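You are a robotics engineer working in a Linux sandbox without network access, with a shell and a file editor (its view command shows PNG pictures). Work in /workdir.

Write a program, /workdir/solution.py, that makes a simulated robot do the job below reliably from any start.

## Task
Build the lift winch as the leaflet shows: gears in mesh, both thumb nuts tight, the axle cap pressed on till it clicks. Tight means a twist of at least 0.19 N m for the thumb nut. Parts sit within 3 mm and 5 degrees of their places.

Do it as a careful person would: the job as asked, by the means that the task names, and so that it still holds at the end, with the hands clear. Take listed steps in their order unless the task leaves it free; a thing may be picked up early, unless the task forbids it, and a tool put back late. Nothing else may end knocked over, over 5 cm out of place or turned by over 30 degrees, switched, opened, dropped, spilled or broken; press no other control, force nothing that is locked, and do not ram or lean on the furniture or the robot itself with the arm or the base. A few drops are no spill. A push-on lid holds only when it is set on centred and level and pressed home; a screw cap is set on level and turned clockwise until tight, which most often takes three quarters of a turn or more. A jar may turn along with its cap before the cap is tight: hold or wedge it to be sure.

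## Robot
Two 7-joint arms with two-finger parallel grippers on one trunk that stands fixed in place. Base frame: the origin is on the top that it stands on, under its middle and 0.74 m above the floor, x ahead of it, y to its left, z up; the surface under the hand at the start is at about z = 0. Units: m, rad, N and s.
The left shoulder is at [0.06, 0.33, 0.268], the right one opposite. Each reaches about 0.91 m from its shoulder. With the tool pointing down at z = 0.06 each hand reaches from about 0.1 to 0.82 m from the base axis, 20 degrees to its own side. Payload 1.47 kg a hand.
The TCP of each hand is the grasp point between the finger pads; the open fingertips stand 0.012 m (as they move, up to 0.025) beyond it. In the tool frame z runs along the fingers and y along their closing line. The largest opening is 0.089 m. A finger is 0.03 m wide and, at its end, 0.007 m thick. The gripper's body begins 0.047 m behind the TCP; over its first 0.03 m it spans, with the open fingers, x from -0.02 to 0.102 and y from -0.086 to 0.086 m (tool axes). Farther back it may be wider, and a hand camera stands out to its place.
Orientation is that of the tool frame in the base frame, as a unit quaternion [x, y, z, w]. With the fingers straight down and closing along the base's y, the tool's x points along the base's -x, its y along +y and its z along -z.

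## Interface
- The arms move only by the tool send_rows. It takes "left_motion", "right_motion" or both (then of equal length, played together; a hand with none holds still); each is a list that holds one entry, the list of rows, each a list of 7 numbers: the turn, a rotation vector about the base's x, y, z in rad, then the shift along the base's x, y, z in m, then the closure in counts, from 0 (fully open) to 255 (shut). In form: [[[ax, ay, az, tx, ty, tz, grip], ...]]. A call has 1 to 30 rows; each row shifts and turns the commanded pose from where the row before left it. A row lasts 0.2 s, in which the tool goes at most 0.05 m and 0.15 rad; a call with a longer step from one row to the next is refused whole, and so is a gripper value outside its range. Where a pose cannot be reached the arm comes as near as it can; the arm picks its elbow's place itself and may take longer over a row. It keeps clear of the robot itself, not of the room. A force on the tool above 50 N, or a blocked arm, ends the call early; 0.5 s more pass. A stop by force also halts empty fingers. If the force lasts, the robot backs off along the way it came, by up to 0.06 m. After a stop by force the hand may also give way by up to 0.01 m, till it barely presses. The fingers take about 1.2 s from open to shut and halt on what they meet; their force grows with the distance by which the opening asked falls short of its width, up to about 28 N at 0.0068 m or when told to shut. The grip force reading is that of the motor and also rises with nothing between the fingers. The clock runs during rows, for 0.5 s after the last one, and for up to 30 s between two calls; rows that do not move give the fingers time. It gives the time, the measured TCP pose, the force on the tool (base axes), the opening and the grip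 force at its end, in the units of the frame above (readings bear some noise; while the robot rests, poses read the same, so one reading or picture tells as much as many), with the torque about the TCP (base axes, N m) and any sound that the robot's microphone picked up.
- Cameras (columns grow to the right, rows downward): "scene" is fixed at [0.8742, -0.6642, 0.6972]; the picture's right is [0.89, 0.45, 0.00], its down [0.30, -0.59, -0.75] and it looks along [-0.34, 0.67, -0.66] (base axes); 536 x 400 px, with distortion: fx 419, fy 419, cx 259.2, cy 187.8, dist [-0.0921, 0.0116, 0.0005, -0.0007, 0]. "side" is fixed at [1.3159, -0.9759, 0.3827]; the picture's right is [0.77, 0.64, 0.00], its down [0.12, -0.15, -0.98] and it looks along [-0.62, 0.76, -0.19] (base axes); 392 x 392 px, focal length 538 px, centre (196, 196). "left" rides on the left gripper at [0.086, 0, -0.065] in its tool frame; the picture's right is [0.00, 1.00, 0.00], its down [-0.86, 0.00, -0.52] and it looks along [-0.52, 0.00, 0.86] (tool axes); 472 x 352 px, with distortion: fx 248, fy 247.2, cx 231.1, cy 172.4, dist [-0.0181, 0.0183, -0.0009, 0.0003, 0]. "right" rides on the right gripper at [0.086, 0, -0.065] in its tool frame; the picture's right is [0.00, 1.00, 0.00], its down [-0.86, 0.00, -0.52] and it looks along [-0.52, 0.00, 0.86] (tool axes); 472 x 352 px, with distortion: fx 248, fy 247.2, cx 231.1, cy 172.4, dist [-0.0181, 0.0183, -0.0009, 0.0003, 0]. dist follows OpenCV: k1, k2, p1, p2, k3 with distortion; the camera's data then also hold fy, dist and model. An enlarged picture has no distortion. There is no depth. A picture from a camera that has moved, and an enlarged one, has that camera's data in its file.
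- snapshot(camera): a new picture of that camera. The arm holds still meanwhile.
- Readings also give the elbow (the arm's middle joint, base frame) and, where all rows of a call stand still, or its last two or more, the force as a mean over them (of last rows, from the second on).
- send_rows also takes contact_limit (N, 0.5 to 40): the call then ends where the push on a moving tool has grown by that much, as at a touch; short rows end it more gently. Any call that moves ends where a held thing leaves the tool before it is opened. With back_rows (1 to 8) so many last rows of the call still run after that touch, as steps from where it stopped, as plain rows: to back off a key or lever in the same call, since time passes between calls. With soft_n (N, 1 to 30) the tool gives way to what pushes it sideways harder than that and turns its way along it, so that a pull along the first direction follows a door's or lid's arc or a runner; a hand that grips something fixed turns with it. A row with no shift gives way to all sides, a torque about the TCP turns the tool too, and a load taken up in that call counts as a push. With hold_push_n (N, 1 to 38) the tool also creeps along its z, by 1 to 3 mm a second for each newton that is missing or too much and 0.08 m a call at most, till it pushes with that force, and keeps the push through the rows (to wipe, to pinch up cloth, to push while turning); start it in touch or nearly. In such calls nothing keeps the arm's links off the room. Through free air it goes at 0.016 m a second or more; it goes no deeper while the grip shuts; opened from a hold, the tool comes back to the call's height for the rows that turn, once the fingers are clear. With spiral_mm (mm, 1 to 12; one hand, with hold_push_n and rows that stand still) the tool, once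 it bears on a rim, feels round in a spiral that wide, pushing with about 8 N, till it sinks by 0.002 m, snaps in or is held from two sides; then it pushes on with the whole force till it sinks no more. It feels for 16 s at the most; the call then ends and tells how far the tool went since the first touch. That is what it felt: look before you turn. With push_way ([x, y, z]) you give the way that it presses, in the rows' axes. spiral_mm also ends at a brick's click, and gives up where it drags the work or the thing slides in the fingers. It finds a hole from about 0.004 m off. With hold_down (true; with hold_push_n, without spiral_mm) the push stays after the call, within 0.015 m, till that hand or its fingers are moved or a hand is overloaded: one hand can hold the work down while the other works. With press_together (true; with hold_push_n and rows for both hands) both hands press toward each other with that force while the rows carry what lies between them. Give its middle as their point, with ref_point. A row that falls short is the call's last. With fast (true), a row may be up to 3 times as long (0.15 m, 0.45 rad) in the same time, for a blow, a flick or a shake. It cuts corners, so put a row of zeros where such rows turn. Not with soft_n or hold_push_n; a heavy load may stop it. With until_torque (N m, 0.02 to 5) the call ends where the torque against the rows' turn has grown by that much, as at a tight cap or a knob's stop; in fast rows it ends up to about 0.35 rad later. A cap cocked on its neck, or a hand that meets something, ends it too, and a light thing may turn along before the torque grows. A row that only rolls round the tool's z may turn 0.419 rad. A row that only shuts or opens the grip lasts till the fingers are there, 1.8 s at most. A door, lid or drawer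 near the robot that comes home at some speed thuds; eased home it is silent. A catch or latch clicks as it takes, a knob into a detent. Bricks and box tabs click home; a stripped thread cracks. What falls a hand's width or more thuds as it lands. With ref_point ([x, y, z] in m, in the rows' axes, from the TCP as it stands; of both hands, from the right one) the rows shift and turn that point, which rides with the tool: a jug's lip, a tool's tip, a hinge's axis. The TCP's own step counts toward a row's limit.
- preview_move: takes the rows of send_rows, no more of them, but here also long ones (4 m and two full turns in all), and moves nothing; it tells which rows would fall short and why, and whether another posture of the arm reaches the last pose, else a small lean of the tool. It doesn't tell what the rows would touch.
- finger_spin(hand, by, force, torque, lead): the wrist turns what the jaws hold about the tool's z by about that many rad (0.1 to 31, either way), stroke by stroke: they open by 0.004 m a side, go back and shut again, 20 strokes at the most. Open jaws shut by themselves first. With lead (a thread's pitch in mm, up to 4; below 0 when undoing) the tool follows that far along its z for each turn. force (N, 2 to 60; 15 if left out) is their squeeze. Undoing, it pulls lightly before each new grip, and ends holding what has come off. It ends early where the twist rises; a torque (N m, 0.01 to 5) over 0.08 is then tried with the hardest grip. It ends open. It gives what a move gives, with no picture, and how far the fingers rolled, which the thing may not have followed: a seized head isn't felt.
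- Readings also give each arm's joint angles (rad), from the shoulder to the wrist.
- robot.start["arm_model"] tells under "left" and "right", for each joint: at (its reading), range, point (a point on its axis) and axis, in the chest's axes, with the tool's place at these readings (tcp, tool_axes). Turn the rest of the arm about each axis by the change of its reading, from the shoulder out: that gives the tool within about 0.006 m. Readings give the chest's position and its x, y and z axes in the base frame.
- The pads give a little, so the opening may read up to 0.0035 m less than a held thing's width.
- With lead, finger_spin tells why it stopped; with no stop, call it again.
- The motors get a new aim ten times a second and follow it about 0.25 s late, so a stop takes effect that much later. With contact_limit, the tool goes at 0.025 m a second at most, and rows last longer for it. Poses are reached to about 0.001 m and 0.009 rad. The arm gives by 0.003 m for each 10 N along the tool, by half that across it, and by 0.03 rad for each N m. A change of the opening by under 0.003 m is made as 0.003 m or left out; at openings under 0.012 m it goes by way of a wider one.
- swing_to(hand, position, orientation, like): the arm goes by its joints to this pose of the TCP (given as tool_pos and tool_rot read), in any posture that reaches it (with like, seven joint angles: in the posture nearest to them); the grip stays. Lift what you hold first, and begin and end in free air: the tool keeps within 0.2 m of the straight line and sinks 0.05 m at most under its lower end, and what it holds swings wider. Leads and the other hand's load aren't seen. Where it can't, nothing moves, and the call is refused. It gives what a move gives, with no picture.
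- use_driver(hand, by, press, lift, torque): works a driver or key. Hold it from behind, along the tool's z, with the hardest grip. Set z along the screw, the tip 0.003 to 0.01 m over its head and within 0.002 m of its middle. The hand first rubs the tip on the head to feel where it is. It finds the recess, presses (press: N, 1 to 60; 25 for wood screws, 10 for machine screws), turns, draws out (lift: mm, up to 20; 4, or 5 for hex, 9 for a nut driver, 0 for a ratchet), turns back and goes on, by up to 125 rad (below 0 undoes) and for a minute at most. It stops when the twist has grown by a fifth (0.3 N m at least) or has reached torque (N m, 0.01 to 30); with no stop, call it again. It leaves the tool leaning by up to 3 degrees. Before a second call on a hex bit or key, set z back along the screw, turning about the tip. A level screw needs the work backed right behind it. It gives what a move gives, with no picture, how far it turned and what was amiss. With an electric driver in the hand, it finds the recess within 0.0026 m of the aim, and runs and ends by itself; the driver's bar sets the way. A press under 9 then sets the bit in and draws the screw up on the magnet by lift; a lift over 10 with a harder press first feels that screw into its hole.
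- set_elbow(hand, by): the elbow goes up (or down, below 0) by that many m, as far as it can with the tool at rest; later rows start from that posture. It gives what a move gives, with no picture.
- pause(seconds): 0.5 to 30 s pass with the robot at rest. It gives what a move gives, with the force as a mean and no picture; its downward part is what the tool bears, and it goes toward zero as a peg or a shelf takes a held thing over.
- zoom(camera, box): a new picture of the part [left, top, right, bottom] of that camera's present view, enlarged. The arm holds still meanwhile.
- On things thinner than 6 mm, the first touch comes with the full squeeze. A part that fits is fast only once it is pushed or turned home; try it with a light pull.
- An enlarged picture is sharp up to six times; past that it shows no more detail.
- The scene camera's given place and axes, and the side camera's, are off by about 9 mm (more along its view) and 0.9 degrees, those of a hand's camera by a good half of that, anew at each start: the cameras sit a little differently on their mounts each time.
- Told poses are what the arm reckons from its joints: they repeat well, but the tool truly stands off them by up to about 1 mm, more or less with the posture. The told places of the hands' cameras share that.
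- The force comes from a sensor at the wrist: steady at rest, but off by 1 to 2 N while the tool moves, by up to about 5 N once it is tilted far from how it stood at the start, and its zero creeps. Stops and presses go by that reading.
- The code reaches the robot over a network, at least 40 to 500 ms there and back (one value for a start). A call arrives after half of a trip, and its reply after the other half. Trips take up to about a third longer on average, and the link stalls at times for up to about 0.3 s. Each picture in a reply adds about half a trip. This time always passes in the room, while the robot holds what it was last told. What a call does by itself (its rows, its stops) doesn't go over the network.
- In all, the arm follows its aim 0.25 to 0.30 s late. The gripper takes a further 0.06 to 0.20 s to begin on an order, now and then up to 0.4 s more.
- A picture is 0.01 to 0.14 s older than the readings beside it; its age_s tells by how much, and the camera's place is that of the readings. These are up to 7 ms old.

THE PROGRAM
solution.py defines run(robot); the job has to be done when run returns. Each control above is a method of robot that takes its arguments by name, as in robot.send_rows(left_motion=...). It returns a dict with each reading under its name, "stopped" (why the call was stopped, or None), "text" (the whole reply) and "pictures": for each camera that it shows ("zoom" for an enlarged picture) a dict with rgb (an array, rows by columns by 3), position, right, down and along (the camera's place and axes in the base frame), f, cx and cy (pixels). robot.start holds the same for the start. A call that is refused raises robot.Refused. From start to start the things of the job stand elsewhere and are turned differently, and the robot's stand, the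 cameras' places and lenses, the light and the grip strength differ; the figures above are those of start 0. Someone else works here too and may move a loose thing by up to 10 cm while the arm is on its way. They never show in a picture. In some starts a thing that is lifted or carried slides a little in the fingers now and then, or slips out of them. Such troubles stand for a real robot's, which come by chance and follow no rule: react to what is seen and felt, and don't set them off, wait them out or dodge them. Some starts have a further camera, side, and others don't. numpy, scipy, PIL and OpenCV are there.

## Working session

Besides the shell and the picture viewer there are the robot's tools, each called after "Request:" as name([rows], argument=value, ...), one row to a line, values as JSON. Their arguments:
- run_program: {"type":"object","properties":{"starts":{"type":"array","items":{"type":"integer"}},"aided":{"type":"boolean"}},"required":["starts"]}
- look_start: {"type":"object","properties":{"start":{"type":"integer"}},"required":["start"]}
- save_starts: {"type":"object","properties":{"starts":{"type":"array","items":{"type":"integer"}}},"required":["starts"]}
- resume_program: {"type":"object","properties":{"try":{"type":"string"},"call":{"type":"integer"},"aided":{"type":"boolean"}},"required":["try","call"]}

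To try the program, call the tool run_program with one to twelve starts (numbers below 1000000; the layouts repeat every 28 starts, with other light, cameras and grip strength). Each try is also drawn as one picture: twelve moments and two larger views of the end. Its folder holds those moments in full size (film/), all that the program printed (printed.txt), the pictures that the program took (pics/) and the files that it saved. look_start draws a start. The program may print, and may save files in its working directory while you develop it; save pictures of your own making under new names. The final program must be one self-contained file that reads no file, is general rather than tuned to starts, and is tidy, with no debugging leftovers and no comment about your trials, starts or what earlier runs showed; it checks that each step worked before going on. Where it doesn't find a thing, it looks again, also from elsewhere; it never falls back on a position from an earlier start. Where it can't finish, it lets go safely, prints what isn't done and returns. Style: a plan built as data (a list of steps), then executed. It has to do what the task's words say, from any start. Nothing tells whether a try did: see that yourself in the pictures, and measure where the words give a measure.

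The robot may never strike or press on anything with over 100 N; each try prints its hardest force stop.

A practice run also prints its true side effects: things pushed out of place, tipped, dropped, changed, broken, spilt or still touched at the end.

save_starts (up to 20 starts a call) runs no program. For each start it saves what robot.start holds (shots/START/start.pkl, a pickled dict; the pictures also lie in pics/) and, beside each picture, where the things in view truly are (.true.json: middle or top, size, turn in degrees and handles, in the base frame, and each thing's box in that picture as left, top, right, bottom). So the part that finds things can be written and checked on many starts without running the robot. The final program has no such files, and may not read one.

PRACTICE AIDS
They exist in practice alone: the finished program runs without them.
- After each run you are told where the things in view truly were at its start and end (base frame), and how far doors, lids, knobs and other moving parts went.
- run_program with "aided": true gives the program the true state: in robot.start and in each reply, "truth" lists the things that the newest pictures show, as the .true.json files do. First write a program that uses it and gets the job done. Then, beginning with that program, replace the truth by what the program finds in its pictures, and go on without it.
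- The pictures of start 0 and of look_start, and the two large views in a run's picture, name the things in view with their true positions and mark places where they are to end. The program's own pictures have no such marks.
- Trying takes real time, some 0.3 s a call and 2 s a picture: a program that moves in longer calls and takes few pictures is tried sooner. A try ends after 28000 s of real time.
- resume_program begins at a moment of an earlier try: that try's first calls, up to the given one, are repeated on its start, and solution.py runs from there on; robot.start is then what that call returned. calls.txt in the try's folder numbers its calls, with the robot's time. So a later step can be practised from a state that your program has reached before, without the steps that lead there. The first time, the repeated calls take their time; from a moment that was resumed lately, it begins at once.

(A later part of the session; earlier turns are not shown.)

```bash
cd /workdir && sed -n 1145,1425p solution.py
```

```text
# Moving an arm
# --------------------------------------------------------------------------------------

TRAVEL_HEIGHT = 0.13  # over the tallest pin
HAND_BALLS = np.array([(0, 0, -0.01), (0, 0, -0.09), (0.08, 0, -0.07)]), np.array([0.055, 0.085, 0.04])


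def slant(tool):
    return angle_between(tool[:3, 2], -UP)


def way_out(tool):
    """The steepest direction in which the hand can leave without moving along its closing line."""
    return -tool[:3, 2] if slant(tool) < 6 else unit(UP - tool[:3, 1] * tool[2, 1])


class Arm:
    def __init__(self, robot, readings, world, hand):
        self.robot, self.readings, self.world, self.hand = robot, readings, world, hand
        self.side = 1 if hand == "left" else -1
        chest = pose(readings["chest position"], np.array(readings["chest axes"]).T)
        self.chain = Chain(readings["arm_model"][hand], chest, self.side)
        self.camera = Camera()
        self.lens = readings["pictures"][hand]
        self.mount = inverse(self.tool) @ View(self.lens, self.camera).told
        self.aim = self.tool  # the pose last commanded
        self.counts = 0
        self.idle_force = self.force  # as it last read in free air
        self.part, self.hold = None, None  # what it holds, and that part's pose in the tool frame
        self.width = 0  # of the part that it last closed on
        self.other = None
        self.parking = self.level_pose((0.42, self.side * 0.47, 0.3), 120)
        self.parked_balls = self.balls(next(self.chain.postures(self.parking)))

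    @property
    def tool(self):
        rotation = Rotation.from_quat(self.readings[f"{self.hand}_tool_rot"])
        return pose(self.readings[f"{self.hand}_tool_pos"], rotation.as_matrix())

    @property
    def joints(self):
        return np.array(self.readings[f"{self.hand}_joint angles"])

    @property
    def opening(self):
        return self.readings[f"{self.hand}_gripper_width"]

    @property
    def force(self):
        return np.array(self.readings[f"{self.hand}_ft_force"])

    def call(self, control, **arguments):
        try:
            reply = getattr(self.robot, control)(**arguments)
        except self.robot.Refused as refusal:
            raise NoWay(f"{control} was refused: {refusal}")
        self.readings.update(reply)
        for sound in re.findall("snap|click|pop", str(reply.get("heard"))):
            self.world.cap_clicked = sound != "pop"
        if self.part and ("left the tool" in (reply["stopped"] or "") or self.opening < 7 * MM):
            name, self.part, self.aim, self.world.stale = self.part.name, None, self.tool, True
            raise Trouble(f"the {name} slipped out of the fingers")
        return reply

    def balls(self, joints):
        centres = np.vstack([self.chain.balls(joints), apply(self.chain.tool_at(joints), HAND_BALLS[0])])
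        return centres, np.r_[self.chain.radii, HAND_BALLS[1]]

    def link_room(self, joints, other_balls):
        """The room between the links and the things, and between the two arms."""
        (centres, radii), (others, other_radii) = self.balls(joints), other_balls
        between = np.linalg.norm(centres[:, None] - others, axis=2) - radii[:, None] - other_radii
        links = slice(len(self.chain.radii))
        return min(between.min() - 20 * MM, self.world.room_for_balls(centres[links], radii[links]))

    def lowest(self, tool):
        """The height of the lowest point of the hand, or of the part in it."""
        heights = [apply(tool, gripper(0).corners)[:, 2].min()]
        if self.part:
            heights.append(apply(tool @ self.hold, self.part.shape.corners)[:, 2].min())
        return min(heights)

    def hand_room(self, tool):
        """The room round the hand, also over any part that stands where it is not expected."""
        room = self.world.room(gripper(self.opening), tool, enough=min(25 * MM, self.lowest(tool) - 0.09))
        return self.world.room(self.part.shape, tool @ self.hold, enough=room) if self.part else room

    def postures(self, goal, then=None):
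        """(cost, joints) for the goal, best first; then is a pose to go on to in a line."""
        found = []
        for joints in self.chain.postures(goal):
            path = [joints] if then is None else [joints, self.chain.solve(then, joints)]
            if path[-1] is None or self.chain.spare(path[-1]) < 0.08:
                continue
            room = min(self.link_room(each, self.other.parked_balls) for each in path)
            spare = min(self.chain.spare(each) for each in path)
            stretch = min(each[3] for each in path)
            if room > 0:
                cost = 2 * max(0, 1 - room / 0.04) + 3 * max(0, 0.5 - spare) + 2 * max(0, 1 - stretch)
                found.append((cost + 0.2 * abs(joints[2]), joints))
        return sorted(found, key=lambda entry: entry[0])

    def swing_is_clear(self, start, end, slack):
        """Whether the hand and the links stay clear; near the ends as clear as they are there."""
        ends = [self.hand_room(self.chain.tool_at(joints)) for joints in (start, end)]
        count = int(np.abs(end - start)[:6].max() / 0.04 + abs(end - start)[6] / 0.2) + 2
        other_balls = self.other.balls(self.other.joints)
        needed = min(-slack, self.link_room(start, other_balls) - 2 * MM)
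        return all(self.link_room(joints, other_balls) > needed
                   and self.hand_room(self.chain.tool_at(joints)) > min(*ends, 15 * MM) - 2 * MM
                   for joints in np.linspace(start, end, count + 1)[1:-1])

    def routes(self, end):
        yield [end]
        for height in (0.06, 0.15):
            first, last = (self.chain.solve(shift(z=height) @ self.chain.tool_at(joints), joints)
                           for joints in (self.joints, end))
            for route in ([last, end], [first, end], [first, last, end]):
                if all(joints is not None and self.chain.spare(joints) > 0.05 for joints in route):
                    yield route
        for _, middle in self.postures(self.level_pose((0.45, self.side * 0.25, 0.35), 160)):
            yield [middle, end]

    def level_pose(self, position, yaw):
        """The tool pointing down, turned by yaw the way that this arm's wrist can turn."""
        return pose(position) @ turn("z", self.side * yaw) @ DOWN

    def travel(self, goal, then=None):
        """Swing through free air to the goal, with the other arm out of the way."""
        if self.world.room(gripper(self.opening), goal) < 0:
            raise NoWay(f"there is no room for the {self.hand} hand")
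        if goal is not self.parking:
            self.other.park()
        for slack, (_, end) in itertools.product((0, 8 * MM), self.postures(goal, then)):
            for route in self.routes(end):
                legs = list(zip([self.joints] + route, route))
                if all(self.swing_is_clear(*leg, slack) for leg in legs):
                    with contextlib.suppress(NoWay):
                        return self.swing_along(legs, goal)
                    break
        raise NoWay(f"the {self.hand} arm finds no clear way")

    def swing_along(self, legs, goal):
        """Swing in stretches so short that the robot takes the very way that was checked."""
        stops = [joints for start, end in legs
                 for joints in np.linspace(start, end, int(np.abs(end - start).max() / 2.4) + 2)[1:]]
        for joints in stops[:-1]:
            self.swing(self.chain.tool_at(joints), joints)
        self.swing(goal, stops[-1])

    def swing(self, goal, joints):
        stopped = self.call("swing_to", hand=self.hand, position=goal[:3, 3].tolist(), like=joints.tolist(),
                            orientation=Rotation.from_matrix(goal[:3, :3]).as_quat().tolist())["stopped"]
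        self.aim, self.idle_force = self.tool if stopped else goal, self.force
        self.check(stopped)

    def check(self, stopped):
        if stopped:
            self.world.stale = True
            raise Trouble(f"the {self.hand} arm was stopped: {stopped}")

    def follow(self, poses, **options):
        """Pass through the poses, one a row. Returns why the arm was stopped, if it was."""
        rows = [[*rotation_between(start, end).tolist(), *(end - start)[:3, 3].tolist(), self.counts]
                for start, end in zip([self.aim] + poses, poses)]
        for first in range(0, len(rows), 30):
            motion = {f"{self.hand}_motion": [rows[first:first + 30]]}
            stopped = self.call("send_rows", **motion, **options)["stopped"]
            if stopped:
                self.aim = self.tool
                return stopped
        self.aim = self.tool if "hold_push_n" in options or "soft_n" in options else poses[-1]
        return None

    def glide(self, goal, step=25 * MM, **options):
        """Go to the goal in a straight line."""
        way, spin = (goal - self.aim)[:3, 3], rotation_between(self.aim, goal)
        count = int(max(np.linalg.norm(way) / step, np.linalg.norm(spin) / 0.12)) + 1
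        poses = [pose(self.aim[:3, 3] + way * share, cv2.Rodrigues(spin * share)[0] @ self.aim[:3, :3])
                 for share in np.arange(1, count + 1) / count]
        return self.follow(poses, **options)

    def glide_true(self, goal, **options):
        """Glide so that the measured pose, not the commanded one, ends at the goal."""
        lag = pose((self.aim - self.tool)[:3, 3])
        return self.glide(lag @ pose(goal[:3, 3], self.aim[:3, :3] @ self.tool[:3, :3].T @ goal[:3, :3]), **options)

    def step_aside(self, way):
        """Glide by the way or against it, whichever has more room; not at all if neither has any."""
        def room(tool):
            joints = self.chain.solve(tool, self.joints)
            if joints is None or self.chain.spare(joints) < 0.08:
                return -np.inf
            return min(self.world.room(gripper(self.opening), tool, enough=0.1),
                       self.link_room(joints, self.other.parked_balls))

        goal = max((pose(way) @ self.aim, pose(-way) @ self.aim), key=room)
        if room(goal) > 0:
            self.glide(goal, contact_limit=4)

    def twist(self, axis, degrees, step=5, **options):
        """Turn the tool about the z of the frame axis."""
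        count = int(abs(degrees) / step) + 1
        return self.follow([axis @ turn("z", degrees * share) @ inverse(axis) @ self.aim
                            for share in np.arange(1, count + 1) / count], **options)

    def roll_wrist(self, angle):
        """Roll the hand till the last joint stands at that angle."""
        way = np.sign(self.chain.axes[6] @ self.chain.tool[:3, 2])
        self.check(self.twist(self.aim, way * np.degrees(angle - self.joints[6]), step=15))

    def set_fingers(self, opening):
        self.counts = round(float(np.interp(opening / MM, OPENINGS, COUNTS)))
        self.follow([self.aim])

    def correct_depth(self, error):
        """The held part is lower by error than it looked, so farther along the line of sight."""
        sight = self.hold[:3, 3] - (self.mount @ self.camera.correction)[:3, 3]
        self.hold = pose(sight * error / -(self.tool[:3, :3] @ sight)[2]) @ self.hold

    def raised(self, tool, way=UP):
        """The pose from which the hand, and a part in it, can travel."""
        return pose(way * max(0, TRAVEL_HEIGHT - self.lowest(tool)) / way[2]) @ tool

    def rise(self, **options):
        """Go up till the hand really is clear; the first part of the way may only undo a push."""
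        for _ in range(3):
            way = (self.raised(self.tool, way_out(self.aim)) - self.tool)[:3, 3]
            if np.linalg.norm(way) > 3 * MM:
                self.check(self.glide(pose(way) @ self.aim, **options))

    def is_parked(self):
        return np.linalg.norm((self.parking - self.tool)[:3, 3]) < 0.02

    def park(self):
        if not self.is_parked():
            self.travel(self.parking)

    def with_eye_at(self, eye, yaw):
        """The tool pointing down and turned by yaw, with its camera at the eye."""
        return self.level_pose(eye, yaw) @ pose(-self.mount[:3, 3])

    def facing(self, target, yaw, lean, distance):
        """The tool pose whose camera looks at the target, lean degrees from straight down."""
        camera = pose(target) @ turn("z", yaw) @ DOWN @ turn("y", -lean) @ turn("z", 90) @ shift(z=-distance)
        return camera @ inverse(self.mount @ self.camera.correction)

    def blinds(self):
        return [(Volume(fingers(self.opening / MM)), self.tool)]

    def snapshot(self, camera):
        return self.call("snapshot", camera=camera)["pictures"][camera]

    def whole_view(self):
        return View(self.snapshot(self.hand), self.camera, self.blinds())

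    def zoom(self, box):
        return self.call("zoom", camera=self.hand, box=[int(edge) for edge in box])["pictures"]["zoom"]

    def look(self, target, span):
        """An enlarged picture that is span high at the target."""
        local = apply(inverse(self.tool @ self.mount @ self.camera.correction), target)
        size = np.array(self.lens["rgb"].shape[1::-1])
        scale = self.lens["f"] / max(local[2], 0.03)
        half = size / 2 * np.clip(span * scale / size[1], 1 / 6, 1)
        centre = np.clip(local[:2] * scale + (self.lens["cx"], self.lens["cy"]), half, size - half)
        return View(self.zoom([*(centre - half), *(centre + half)]), self.camera, self.blinds())

    def panorama(self):
        """The view above the fingers, enlarged three times."""
        width, height = np.array(self.lens["rgb"].shape[1::-1]) // 3
        tiles = [self.zoom([column * width, row * height, (column + 1) * width + 1, (row + 1) * height + 1])
                 for row in range(2) for column in range(3)]
        return View(stitch(tiles), self.camera, self.blinds())


# --------------------------------------------------------------------------------------
# Choosing how to take a part
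# --------------------------------------------------------------------------------------

APPROACH_PLAY, RELEASE_PLAY = 11 * MM, 7 * MM  # how much wider than the part the fingers open
```

```bash
cd /workdir && sed -n 1655,2298p solution.py | head -330
```

```text
     ((-0.03, 0.06, 0.42), 140), ((-0.14, 0.04, 0.37), 30)),
)
CALIBRATION_VIEWS = ((250, 31, 0.27), (180, 20, 0.27), (90, 31, 0.27), (20, 45, 0.29), (20, 12, 0.27),
                     (135, 31, 0.28), (300, 31, 0.28), (55, 25, 0.28), (215, 25, 0.3))  # yaw, lean, distance


class Eyes:
    """Keeps the world up to date with the arms' cameras."""

    def __init__(self, world, arms):
        self.world, self.arms = world, arms

    def first_look(self):
        """Find the large things, moving nothing but the wrists."""
        world, near = self.world, []
        scene = [View(self.arms[0].snapshot("scene"), Camera())]
        for arm in self.arms:
            near.append(arm.whole_view())
            arm.roll_wrist(arm.joints[6] - np.copysign(np.pi, arm.joints[6]))
            near.append(arm.whole_view())
        for thing, ahead in ((world.board, 0.5), (world.leaflet, 0.3)):
            thing.frame = shift(ahead)
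            thing.frame, _ = world.track(thing, scene, 0.25, range(-36, 37, 3), 12 * MM)
            frame, score = world.track(thing, near, 0.06, range(-9, 10, 3), 6 * MM)
            thing.frame = frame if score > 0.15 else thing.frame
        for views, least in ((scene, 0.2), (near, 0.12)):
            world.find_base(views)
            world.base.frame, score = world.track(world.base, near, 0.03, (0, 180), 5 * MM)
            if score > least:
                return
        raise Trouble("the base is not in sight")

    def calibrate(self, arm):
        """Find how the hand's camera sits, from views of the base and of the hand's own fingers."""
        base, views, anchors = self.world.base, [], []
        arm.set_fingers(40 * MM)
        for yaw, lean, distance in CALIBRATION_VIEWS:
            try:
                arm.travel(arm.facing(base.middle, arm.side * yaw, lean, distance))
            except NoWay:
                continue
            views.append(arm.look(base.middle, 0.2))
            if len(views) in (2, 3):
                view = arm.look(apply(arm.tool, (0, 0, 5 * MM)), 0.06)
                view.blinds = []
                anchors.append((jaws(arm.opening), arm.tool, view))
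            if len(views) == 5:
                break
        if len(views) < 4:
            raise Trouble(f"the {arm.hand} camera cannot get round the base")
        frame, _ = fit(BASE, base.frame, views, (14, 10, 7, 5, 3, 1.5, 0.7), camera=arm.camera)
        frame, _ = best_of(fit(BASE, frame @ turn("z", yaw), views) for yaw in (0, 180))
        frame, _ = fit(BASE, frame, views, (4, 3, 2, 1, 0.6), camera=arm.camera, anchors=anchors)
        scores = [fit(BASE, frame, [view], (0.6,), leeway=(0.01, 0.01))[1] for view in views]
        if min(scores) < 0.25:
            arm.camera.correction = np.eye(4)
            if np.median(scores) < 0.25:
                self.world.find_base([arm.whole_view(), arm.other.whole_view()])
            raise Trouble(f"the {arm.hand} camera's views of the base do not agree")
        base.frame = frame

    def survey(self):
        """Look the table over; from further places too, if a part does not turn up."""
        world, views = self.world, []
        parts = [part for part in world.loose() if all(arm.part is not part for arm in self.arms)]
        for stations, least in zip(STATIONS, (0.75 * SURE, DOUBTFUL)):
            for arm in sorted(self.arms, key=Arm.is_parked):
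                for (x, y, z), yaw in stations:
                    try:
                        arm.travel(arm.with_eye_at(apply(world.board.frame, (x, arm.side * y, z)), yaw))
                    except NoWay:
                        continue
                    views.append(arm.panorama())
            world.find_fixtures(views)
            world.align(views)
            if world.tub.frame is None:
                world.find_tub(views)
            world.find_clear_spots(views)
            world.find_parts(views, parts, least)
            missing = [part for part in parts if part.frame is None]
            for part in missing:
                part.not_at.clear()
            if not missing:
                break
        world.stale = False

    def nearest_first(self, part):
        return sorted(self.arms, key=lambda arm: 0.06 * arm.is_parked() - arm.side * part.middle[1])

    def close_views(self, arm, part):
        """Views of the part, each from another side than the ones before."""
        yaws, taken = list(range(10, 360, 30)), []

        def awkwardness(yaw):
            eye = (arm.facing(part.middle, yaw, 35, 0.24) @ arm.mount)[:3, 3]
            likeness = sum(ramp(abs(wrap(yaw - other)), 95, 20) for other in taken)
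            return (abs(wrap(yaw - heading(-arm.tool[:3, 0]))) / 200 + 2 * likeness
                    + 4 * self.world.hidden_share(part, eye))

        while yaws:
            yaw = min(yaws, key=awkwardness)
            yaws.remove(yaw)
            for lean, distance in ((35, 0.24), (45, 0.29), (25, 0.28)):
                try:
                    arm.travel(arm.facing(part.middle, yaw, lean, distance))
                except NoWay:
                    continue
                taken.append(yaw)
                yield arm.look(part.middle, 0.07 + 1.3 * part.shape.radius)
                break

    def inspect(self, part):
        """Look closely at a part that is not fitted yet, and fix its pose. Returns the arm that looked."""
        frame, score = None, 0.0
        for arm in self.nearest_first(part):
            views = []
            for view in self.close_views(arm, part):
                views.append(view)
                if len(views) >= 2:
                    frame, score = self.world.close_fit(part, views)
                    if len(views) == 4 or score > SURE and (len(views) == 3 or part.kind.tilt(frame) < 30):
                        break
            if len(views) >= 2:
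                break
        if score < DOUBTFUL + 0.04:
            part.not_at.append(apply(part.frame, part.shape.core.mean(0)))
            part.frame, self.world.stale = None, True
            raise Trouble(f"the {part.name} is not where it was seen")
        part.frame = frame
        return arm

    def read_turn(self, part):
        """Fix how a fitted part is turned on its pin."""
        views = itertools.chain(*(self.close_views(arm, part) for arm in self.nearest_first(part)))
        views, blinds = list(itertools.islice(views, 2)), self.world.blinds([part])
        frame, _ = best_of(fit(part.shape, part.frame @ turn("z", roll), views, (2, 1, 0.6), blinds,
                               (2, (0.01, 0.01, 10))) for roll in range(0, part.kind.period, 10))
        part.seat = part.seat @ turn("z", heading((inverse(part.frame) @ frame)[:3, 0]))
        self.world.place_base(self.world.base.frame)

    def last_look(self, arm, part):
        """How the part stands against its known pose, seen from just above it."""
        view = arm.look(part.middle, 0.04 + 2 * part.shape.radius)
        plain = Thing(part.name, part.shape, "any")
        frame, score = refine(plain, part.frame, [view], 2 * MM, self.world.blinds([part]), leeway=((2, 2, 0.2), 0.01))
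        if score < 0.16 and view.shows(apply(frame, part.shape.core), self.world.blinds([part])).mean() > 0.5:
            raise Trouble(f"the {part.name} is no longer under the hand")
        return frame @ inverse(part.frame) if score > 0.3 else np.eye(4)

    def sight_held_part(self, arm):
        """Fix the held part's pose in the hand; it may have slid or turned between the pads."""
        part, tool = Thing(arm.part.name, arm.part.shape, "any"), arm.tool
        frame = tool @ arm.hold
        view = arm.look(apply(frame, part.shape.middle / 2), 0.045 + 2 * part.shape.radius)
        view.blinds.append((Volume(fingers(arm.opening / MM - 2.5)), tool @ shift(z=-2.2 * MM)))
        held, score = refine(part, frame, [view], 2 * MM, leeway=((3, 1, 1), (0.05, 3, 5)), axes=tool[:3, :3])
        middle = pose(apply(frame, part.shape.middle))
        frames = [middle @ turn(tool[:3, 1], pitch) @ inverse(middle) @ frame for pitch in range(-40, 41, 10)]
        offsets = lattice(20 * MM, 1.5 * MM)[:, (0, 2, 1)] @ tool[:3, :3].T
        slid, slid_score = locate(part, frames, offsets, [view], 1.5 * MM, tries=6,
                                  leeway=((8, 1, 8), (0.05, 10, 5)), axes=tool[:3, :3])
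        moved = np.linalg.norm((slid - frame)[:3, 3]) / (30 * MM) + angle_between(slid[:3, 2], frame[:3, 2]) / 45
        arm.hold = inverse(tool) @ (slid if slid_score > (1.3 + 0.5 * moved ** 2) * score else held)

    def sight_base(self, arm):
        """Fix the base's pose as this hand sees it from here."""
        base = self.world.base
        view = arm.look(base.middle, 0.16)
        blinds = self.world.blinds([base]) + ([(arm.part.shape.bulk, arm.tool @ arm.hold)] if arm.part else [])
        starts = [((0, 0, 0), (4, 2, 1, 0.6)), *((offset, (2, 1, 0.6)) for offset in lattice(2 * MM, 2 * MM))]
        frame, score = best_of(fit(BASE, base.frame @ pose(offset), [view], reaches, blinds,
                                   ((10, 10, 1), (0.01, 0.01, 5))) for offset, reaches in starts)
        if score < 0.22:
            self.world.stale = True
            raise Trouble("the base is not where it was")
        self.world.place_base(frame)

    def gauge(self, arm, part, seat):
        """The pose on the base of a part that is somewhere up its pin from the seat, and a score."""
        base = self.world.base.frame
        view = arm.look(apply(base @ seat, part.shape.middle), 0.05 + 2 * part.shape.radius)
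        frames = [base @ seat @ turn("z", roll) for roll in np.arange(0, part.kind.period % 360 or 1, 10)]
        blinds = self.world.blinds([part]) + ([(arm.part.shape.bulk, arm.tool @ arm.hold)] if arm.part else [])
        frame, score = locate(Thing(part.name, part.shape, "any"), frames, np.outer(range(-2, 25), base[:3, 2] * MM),
                              [view], 1.2 * MM, blinds, tries=5, leeway=((0.3, 0.3, 3), (0.01, 0.01, 10)))
        return inverse(base) @ frame, score


# --------------------------------------------------------------------------------------
# Handling the parts
# --------------------------------------------------------------------------------------

NUT_PITCH, NUT_TORQUE = 1 * MM, 0.28  # the job asks for 0.19 N m at the least


@dataclass
class Step:
    action: str  # the Job method that does it
    subject: str
    pins: tuple = ()
    seat: float = 0  # the height of the part's underside over the base's when the step is done, in mm
    meets: float = 0  # the height at which the part has to find its way, if not the pin's tip
    holes: tuple = (0,)  # the places along the part that have to find it
    wiggle: tuple = ()  # the turns to try in order, where teeth or a square have to match
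    pointing: float = 0  # its turn against the base
    square_of: str = ""  # the part on whose square it goes, whichever way that is turned

    def __str__(self):
        return f"{self.action.replace('_', ' ')}: {self.subject}" + f" ({', '.join(self.pins)})" * bool(self.pins)

    @property
    def top(self):
        return max(PINS[pin][1] for pin in self.pins)

    @property
    def place(self):
        """The part's pose on the base."""
        return shift(np.mean([PINS[pin][0] for pin in self.pins]) * MM, 0, self.seat * MM) @ turn("z", self.pointing)

    def is_met_by(self, kind, frame):
        """Whether a part at this pose on the base is in its place."""
        off = inverse(self.place) @ frame
        turned = kind.period == 360 and not self.square_of and abs(heading(off[:3, 0])) > 3
        return np.abs(off[:3, 3]).max() < 3 * MM and angle_between(off[:3, 2], UP) < 8 and not turned


class Hunch:
    """Guesses at how far a held part's true way onto its pins lies from the aimed pose."""

    CAPTURE = 1.15 * MM

    def __init__(self, aimed, tool, holes):
        random = np.random.default_rng(0)
        spin = np.degrees(0.45 / max(holes)) if len(holes) > 1 else 0
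        errors = random.standard_t(4, (900, 3)) * (1.1 * MM, 0.7 * MM, spin)
        errors[0] = 0
        level = tip_over(tool[:3, 2], -UP)[:3, :3] @ tool[:3, :3]
        centre = pose(aimed[:3, 3])
        self.changes = [pose(level @ (x, y, 0)) @ centre @ turn("z", yaw) @ inverse(centre) for x, y, yaw in errors]
        self.holes = np.outer(holes, (MM, 0, 0))
        self.places = np.array([apply(change @ aimed, self.holes)[:, :2] for change in self.changes])
        self.weights, self.tried = np.ones(len(errors)), 0

    def enters(self, places):
        off = np.linalg.norm(self.places - places, axis=2).max(1)
        return 1 / (1 + (off / self.CAPTURE) ** 6)

    def best(self):
        self.tried = np.argmax([self.enters(places) @ self.weights for places in self.places])
        return self.changes[self.tried]

    def missed(self, frame):
        """The part did not enter at this pose, where it ended up on the last try."""
        self.weights *= 1 - 0.92 * self.enters(apply(frame, self.holes)[:, :2])
        self.weights *= 1 - 0.4 * self.enters(self.places[self.tried])


class Job:
    ATTEMPTS = 10

    def __init__(self, robot):
        self.world, self.readings = World(), dict(robot.start)
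        self.arms = [Arm(robot, self.readings, self.world, hand) for hand in ("right", "left")]
        self.arms[0].other, self.arms[1].other = self.arms[1], self.arms[0]
        self.eyes = Eyes(self.world, self.arms)

    def carry_out(self, step):
        """Do the step, again after any trouble. Returns whether it worked."""
        for attempt in range(self.ATTEMPTS):
            try:
                if attempt:
                    self.recover()
                getattr(self, step.action)(step)
                self.world.keep_wide()
                return True
            except Trouble as trouble:
                print(f"{step}: {trouble}")
                if isinstance(trouble, Hopeless):
                    break
        return False

    def recover(self, look=True):
        """Get both hands empty and up, and the world up to date."""
        for arm in self.arms:
            if not arm.part and arm.counts == COUNTS[0]:
                arm.set_fingers(arm.width + RELEASE_PLAY)
            try:
                arm.rise(contact_limit=12)
            except Trouble:
                if not arm.part:
                    raise
                self.let_go(arm)
        if look and self.world.stale:
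            self.eyes.survey()
        for arm in self.arms:
            if arm.part:
                self.set_down(arm)

    def withdraw(self):
        """Let go of anything still held and take the hands away from the work."""
        for attempt in range(4):
            try:
                for arm in self.arms:
                    if arm.part and attempt >= 2:
                        arm.glide(shift(z=-arm.lowest(arm.aim)) @ arm.aim, contact_limit=3)
                        self.let_go(arm)
                self.recover(look=False)
                for arm in self.arms:
                    arm.park()
                return
            except Trouble as trouble:
                print(f"withdrawing: {trouble}")

    # The steps of the plan

    def find(self, _):
        self.eyes.first_look()

    def calibrate(self, step):
        self.eyes.calibrate(next(arm for arm in self.arms if arm.hand in step.subject))

    def survey(self, _):
        self.eyes.survey()

    def fit(self, step):
        """Bring the part onto its pins and down to its seat."""
        world, part, place = self.world, self.choose(step), step.place
        for shaft in (shaft for shaft in world.fitted() if shaft.name == step.square_of):
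            self.eyes.read_turn(shaft)
            place = place @ turn("z", wrap(heading(shaft.seat[:3, 0]) - step.pointing, 90))
```

```bash
cd /workdir && sed -n 1985,2298p solution.py
```

```text
        for _ in range(5):
            arm = self.eyes.inspect(part)
            if step.is_met_by(part.kind, inverse(world.base.frame) @ part.frame):
                return self.book(part, step, inverse(world.base.frame) @ part.frame)
            transfer = self.plan(arm, lambda each: plan_transfer(each, part, world.base.frame @ place, step.wiggle))
            if transfer:
                break
            self.relocate(arm, part)
        else:
            raise Trouble(f"the {part.name} cannot be brought into a pose to take it from")
        arm, seat = transfer.arm, inverse(world.base.frame) @ transfer.goal
        self.pick(part, transfer)
        self.thread(arm, step, seat)
        felt = self.bring_home(arm, step)
        reached = self.held_pose(arm)
        self.let_go(arm)
        part.frame = world.base.frame @ step.place @ turn("z", heading(reached[:3, 0]) - step.pointing)
        self.eyes.sight_base(arm)
        seen, score = self.eyes.gauge(arm, part, inverse(world.base.frame) @ part.frame)
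        if not (felt and score > 0.25 and step.is_met_by(part.kind, seen)):
            part.frame = world.base.frame @ seen
            self.eyes.inspect(part)
            seen = inverse(world.base.frame) @ part.frame
            if not step.is_met_by(part.kind, seen):
                raise Trouble(f"the {part.name} has not gone home")
        self.book(part, step, seen)

    def tighten(self, step):
        """Spin the nut down its stud till the twist rises."""
        nut = self.fitted_at(step)
        centred = [grasp for grasp in grasps(nut.kind, 0) if abs(grasp.tool[0, 3]) < 0.1 * MM]
        arm, stance = self.go_over(nut, step.place, [min(centred, key=lambda grasp: grasp.cost)])
        nut.seat = self.eyes.gauge(arm, nut, step.place)[0]
        to_go = nut.seat[2, 3] - step.seat * MM
        arm.roll_wrist(np.copysign(np.pi / 2, arm.joints[6]))  # so that half-turn strokes stay off its limits
        for _ in range(8):
            goal = self.world.base.frame @ shift(z=max(0, to_go)) @ stance
            upright = tip_over(arm.tool[:3, 2], goal[:3, 2]) @ arm.tool
            arm.check(arm.glide_true(pose(goal[:3, 3], upright[:3, :3]), contact_limit=5))
            reply = arm.call("finger_spin", hand=arm.hand, by=12.5, force=20, torque=NUT_TORQUE, lead=NUT_PITCH / MM)
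            arm.aim, stopped = arm.tool, reply["stopped"]
            to_go -= reply.get("fingers rolled", 0) / (2 * np.pi) * NUT_PITCH
            if stopped:
                break
        arm.set_fingers(arm.width + APPROACH_PLAY)
        arm.rise()
        self.eyes.sight_base(arm)
        seen, _ = self.eyes.gauge(arm, nut, step.place)
        if "torque" not in (stopped or "") or not step.is_met_by(nut.kind, seen):
            raise Trouble(f"the nut is not tight on the plate ({stopped})")
        self.book(nut, step, seen)

    def point(self, step):
        """Wind the crank round till it points the way that the leaflet shows."""
        crank = self.fitted_at(step)
        degrees = wrap(step.pointing - heading(crank.seat[:3, 0]))
        if abs(degrees) < 2:
            return
        arm, stance = self.go_over(crank, crank.seat, grasps(crank.kind, 0), (degrees / 2, degrees))
        arm.check(arm.glide_true(self.world.base.frame @ stance, contact_limit=4))
        arm.set_fingers(0)
        stopped = arm.twist(self.world.base.frame @ step.place, degrees, until_torque=0.3)
        felt = inverse(self.world.base.frame) @ arm.tool @ inverse(stance) @ crank.seat
        arm.set_fingers(arm.width + RELEASE_PLAY)
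        arm.rise()
        self.book(crank, step, felt)
        self.eyes.sight_base(arm)
        seen, _ = self.eyes.gauge(arm, crank, crank.seat)
        self.book(crank, step, seen)
        if not step.is_met_by(crank.kind, seen):
            raise Trouble(f"the crank has not come round ({stopped})")

    def press(self, step):
        """Press the cap home with the shut fingers' tips."""
        cap = self.fitted_at(step)
        tips = shift(z=cap.kind.height * MM) @ DOWN @ shift(z=-fingertip(0))
        arm, stance = self.go_over(cap, step.place, [Grasp(np.eye(4), tips, 0, tuple(range(0, 360, 15)), 0)])
        arm.set_fingers(0)
        arm.glide_true(self.world.base.frame @ stance, contact_limit=3)
        for force in (15, 28, 38, 38):
            sideways = (arm.force - arm.idle_force) * (1, 1, 0) * 0.2 * MM
            arm.follow([pose(sideways * share) @ arm.aim for share in np.linspace(0, 1, 15)], hold_push_n=force)
            if self.world.cap_clicked:
                break
        arm.rise()
        arm.set_fingers(50 * MM)
        self.eyes.sight_base(arm)
        seen, _ = self.eyes.gauge(arm, cap, step.place)
        if not (self.world.cap_clicked and step.is_met_by(cap.kind, seen)):
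            raise Trouble("the cap has not clicked home")
        self.book(cap, step, seen)

    # What the steps are made of

    def choose(self, step):
        """The loose part to use for the step."""
        parts = [part for part in self.world.loose() if part.name == step.subject]
        if all(part.frame is None for part in parts):
            self.eyes.survey()
        parts = [part for part in parts if part.frame is not None]
        if not parts:
            raise Hopeless(f"the {step.subject} is nowhere to be seen")
        place = (self.world.base.frame @ step.place)[:3, 3]
        return min(parts, key=lambda part: np.linalg.norm(part.middle - place))

    def fitted_at(self, step):
        return min((part for part in self.world.fitted() if part.name == step.subject),
                   key=lambda part: np.linalg.norm((part.seat - step.place)[:3, 3]))

    def book(self, part, step, seen):
        part.seat = step.place @ turn("z", heading(seen[:3, 0]) - step.pointing)
        self.world.place_base(self.world.base.frame)

    def plan(self, arm, planner):
        """The planner's result for this arm, or for the other one if that is clearly better."""
        first = planner(arm)
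        second = planner(arm.other) if first is None or first.cost > 2 else None
        return second if second and (first is None or second.cost < first.cost - 1) else first

    def relocate(self, arm, part):
        """Stand the part up on a clear spot, or else make room for the hand to take it."""
        if self.stand_up(arm, part) or self.world.allow_closer():
            return
        others = [other for other in self.world.loose() if other is not part and other.frame is not None]
        other = min(others, key=lambda other: np.linalg.norm(other.middle - part.middle), default=None)
        crowded = other and np.linalg.norm(other.middle - part.middle) < other.shape.radius + 0.08
        if not (crowded and self.stand_up(self.eyes.inspect(other), other)):
            self.drag(arm, part)

    def stand_up(self, arm, part):
        """Take the part to a clear spot and set it down as upright as may be. Returns whether a hand could."""
        transfer = self.plan(arm, lambda each: plan_handling(each, part))
        if transfer:
            self.pick(part, transfer)
            self.set_down(transfer.arm)
        return transfer is not None

    def drag(self, arm, part):
        """Draw a part that lies too close to something a little way out, under the shut fingers' tips."""
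        transfer = self.plan(arm, lambda each: plan_drag(each, part))
        if transfer is None:
            raise Hopeless(f"the hands cannot get at the {part.name}")
        arm, tool, way = transfer.arm, transfer.pick, (transfer.goal - part.frame)[:3, 3]
        arm.set_fingers(0)
        arm.travel(arm.raised(tool, way_out(tool)), tool)
        if arm.glide_true(pose(-way_out(tool) * 5 * MM) @ tool, contact_limit=3):
            arm.follow([pose(way * share) @ arm.aim for share in np.linspace(0, 1, 12)],
                       hold_push_n=4, push_way=(-UP).tolist())
            part.frame = pose(way / 2) @ part.frame
        arm.rise()
        arm.set_fingers(40 * MM)

    def pick(self, part, transfer):
        arm, tool, width = transfer.arm, transfer.pick, transfer.grasp.width
        way, planned = way_out(tool), inverse(tool) @ part.frame
        arm.set_fingers(width + APPROACH_PLAY)
        arm.travel(arm.raised(tool, way), tool)
        over = apply(part.frame, part.shape.corners)[:, 2].max() + 25 * MM - arm.lowest(tool)
        over = min(over, arm.lowest(arm.aim) - arm.lowest(tool))
        arm.check(arm.glide(pose(way * over / way[2]) @ tool, contact_limit=6))
        change = self.eyes.last_look(arm, part)
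        part.frame, tool = change @ part.frame, change @ tool
        for rest in (6 * MM, 0):
            if arm.glide_true(pose(way * rest) @ tool, contact_limit=4):
                if (arm.tool - tool)[:3, 3] @ way > 2.5 * MM:
                    self.world.bumps.append(Thing("bump", under_fingers(arm.opening), "any", frame=arm.tool))
                    arm.check("a finger met something")
                arm.glide(pose(way * 0.7 * MM) @ arm.aim)
                break
        hold = inverse(arm.tool) @ part.frame
        hold[:3, :3], hold[1, 3] = planned[:3, :3], planned[1, 3]
        arm.width = width
        arm.set_fingers(0)
        if not width - 4.5 * MM < arm.opening < width + 2 * MM:
            arm.set_fingers(width + APPROACH_PLAY)
            raise Trouble(f"the fingers did not close on the {part.name}")
        arm.part, arm.hold, part.frame, part.not_at = part, hold, None, []
        self.world.cap_clicked = False
        arm.check(arm.glide(pose(way * 25 * MM) @ arm.aim, contact_limit=12))
        arm.rise()

    def set_down(self, arm):
        self.eyes.sight_held_part(arm)
        tool = plan_landing(arm)
        if tool is None:
            raise Trouble(f"there is no place to set the {arm.part.name} down")
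        self.world.clear_spots.sort(key=lambda spot: np.linalg.norm((spot - (tool @ arm.hold)[:3, 3])[:2]) < 0.03)
        arm.travel(arm.raised(tool, way_out(tool)), tool)
        arm.glide_true(pose(-way_out(tool) * 8 * MM) @ tool, contact_limit=3)
        part = arm.part
        self.let_go(arm)
        part.frame = part.kind.settled(part.frame)

    def let_go(self, arm):
        arm.part.frame, arm.part = arm.tool @ arm.hold, None
        arm.set_fingers(arm.width + RELEASE_PLAY + MM)
        arm.rise()

    def go_over(self, part, seat, choices, sweep=()):
        """Bring a hand over a part on the base, for one of the grasps. Returns the arm and its stance on the base."""
        goal, options = self.world.base.frame @ seat, []
        for arm, grasp in itertools.product(self.arms, choices):
            cost, tool = best_stance(arm, part, goal, grasp, APPROACH_PLAY, np.inf, sweep)
            if tool is not None:
                room = min((arm.link_room(joints, arm.other.parked_balls) for joints in arm.chain.postures(tool)
                            if joints[2] >= 0), default=0)  # the elbow wanders that way while the wrist spins
                cost += grasp.cost + 0.5 * arm.is_parked() + 3 * ramp(room, 0.02, -0.02)
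                options.append((cost, arm, grasp, tool))
        if not options:
            raise Hopeless(f"the hands cannot get at the {part.name}")
        _, arm, grasp, tool = min(options, key=lambda option: option[0])
        stance, arm.width = inverse(self.world.base.frame) @ tool, grasp.width
        arm.set_fingers(max(grasp.width + APPROACH_PLAY, 30 * MM))
        arm.travel(shift(z=12 * MM) @ arm.raised(tool), tool)
        self.eyes.sight_base(arm)
        return arm, stance

    def held_pose(self, arm):
        """The held part's pose against the base."""
        return inverse(self.world.base.frame) @ arm.tool @ arm.hold

    def height(self, arm):
        return self.held_pose(arm)[2, 3] / MM

    def over_seat(self, arm, seat, height):
        """The tool pose that has the held part over its seat, its underside at that height (mm)."""
        return self.world.base.frame @ shift(z=height * MM - seat[2, 3]) @ seat @ inverse(arm.hold)

    def lift(self, arm, by, **options):
        """Move the held part along its pin, by so many mm."""
        return arm.glide(pose(self.world.base.frame[:3, 2] * by * MM) @ arm.aim, **options)

    def thread(self, arm, step, seat):
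        """Hold the part over its pins and feel for its way onto them."""
        arm.travel(arm.raised(self.over_seat(arm, seat, step.top + 16)), self.over_seat(arm, seat, step.seat))
        arm.glide(self.over_seat(arm, seat, step.top + 16), contact_limit=4)
        self.eyes.sight_held_part(arm)
        if len(step.pins) > 1:  # a part that spans the pins hides them from the camera
            arm.step_aside(self.world.base.frame[:3, 1] * 50 * MM)
        self.eyes.sight_base(arm)
        final = self.over_seat(arm, seat, step.seat)
        if (slant(final) > 25 or arm.chain.solve(final, arm.joints) is None
                or self.world.room(gripper(arm.width + RELEASE_PLAY / 2), final) < -1.5 * MM):
            raise Trouble(f"the {arm.part.name} has slid too far in the fingers")
        meets = step.meets or step.top
        entry = min(8, 0.6 * (meets - step.seat))
        arm.glide_true(self.over_seat(arm, seat, step.top + 8), contact_limit=3)
        hunch = Hunch(self.over_seat(arm, seat, meets) @ arm.hold, arm.tool, step.holes)
        for touch in range(14):
            change = hunch.best()
            if not arm.glide_true(change @ self.over_seat(arm, seat, meets + 3), contact_limit=4):
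                arm.glide_true(change @ self.over_seat(arm, seat, meets - entry - 3), contact_limit=5)
            early = self.height(arm) - meets + 0.5
            if early < -entry:
                return
            hunch.missed(arm.tool @ arm.hold)
            self.lift(arm, 3)
            if touch == 0 and 2.5 < abs(early) < 9:
                arm.correct_depth(early * MM)
                hunch = Hunch(self.over_seat(arm, seat, meets) @ arm.hold, arm.tool, step.holes)
        raise Trouble(f"the {arm.part.name} does not find its pin")

    def bring_home(self, arm, step):
        """Slide the threaded part down, turning it where it is held up. Returns whether it got there."""
        for degrees in np.diff((0, 0, *step.wiggle)):
            if degrees:
                self.lift(arm, 3)
                arm.twist(arm.aim @ arm.hold, degrees)
            for limit in (6, 9, 12, 12, 12):
                self.lift(arm, step.seat - 5 - self.height(arm), contact_limit=limit)
                if self.height(arm) < step.seat + 3.5:
                    return True
                sideways = (arm.force - arm.idle_force) * (1, 1, 0)
                if np.linalg.norm(sideways) > 1.2:
                    arm.glide(pose(sideways * 0.2 * MM + unit(sideways) * 0.3 * MM) @ arm.aim)
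                elif step.wiggle:
                    break
        return False


# --------------------------------------------------------------------------------------
# The plan, in the leaflet's order
# --------------------------------------------------------------------------------------

PLAN = [
    Step("find", "board, leaflet and base"),
    Step("calibrate", "left camera"),
    Step("calibrate", "right camera"),
    Step("survey", "parts"),
    Step("fit", "double gear", ("blue",), 14),
    Step("fit", "brass collar", ("red",), 14),
    Step("fit", "drive pinion", ("yellow",), 14, wiggle=(15, -8, 8)),
    Step("fit", "drum gear", ("red",), 26, wiggle=(7.5, -4, 4)),
    Step("fit", "string drum", ("red",), 36, meets=64, wiggle=(15, 30, 45, 37, 22, 7, -7, -15, -22, -30, -37)),
    Step("fit", "white spacer", ("blue",), 36),
    Step("fit", "black pillar", ("front stud",), 14),
    Step("fit", "black pillar", ("back stud",), 14),
    Step("fit", "top plate", tuple(PINS), 65, meets=86.4, holes=(-85, 85)),
    Step("fit", "thumb nut", ("front stud",), 79.6),
    Step("tighten", "thumb nut", ("front stud",), 73),
    Step("fit", "thumb nut", ("back stud",), 79.6),
    Step("tighten", "thumb nut", ("back stud",), 73),
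    Step("fit", "winch crank", ("yellow",), 75, meets=87, holes=(-7, 7), pointing=-90, square_of="drive pinion"),
    Step("point", "winch crank", ("yellow",), 75, pointing=-90),
    Step("fit", "axle cap", ("yellow",), 90),
    Step("press", "axle cap", ("yellow",), 88),
]


def run(robot):
    job = Job(robot)
    left_to_do = list(itertools.dropwhile(job.carry_out, PLAN))
    job.withdraw()
    print("Not done: " + "; ".join(map(str, left_to_do)) if left_to_do else "The winch is built.")
```

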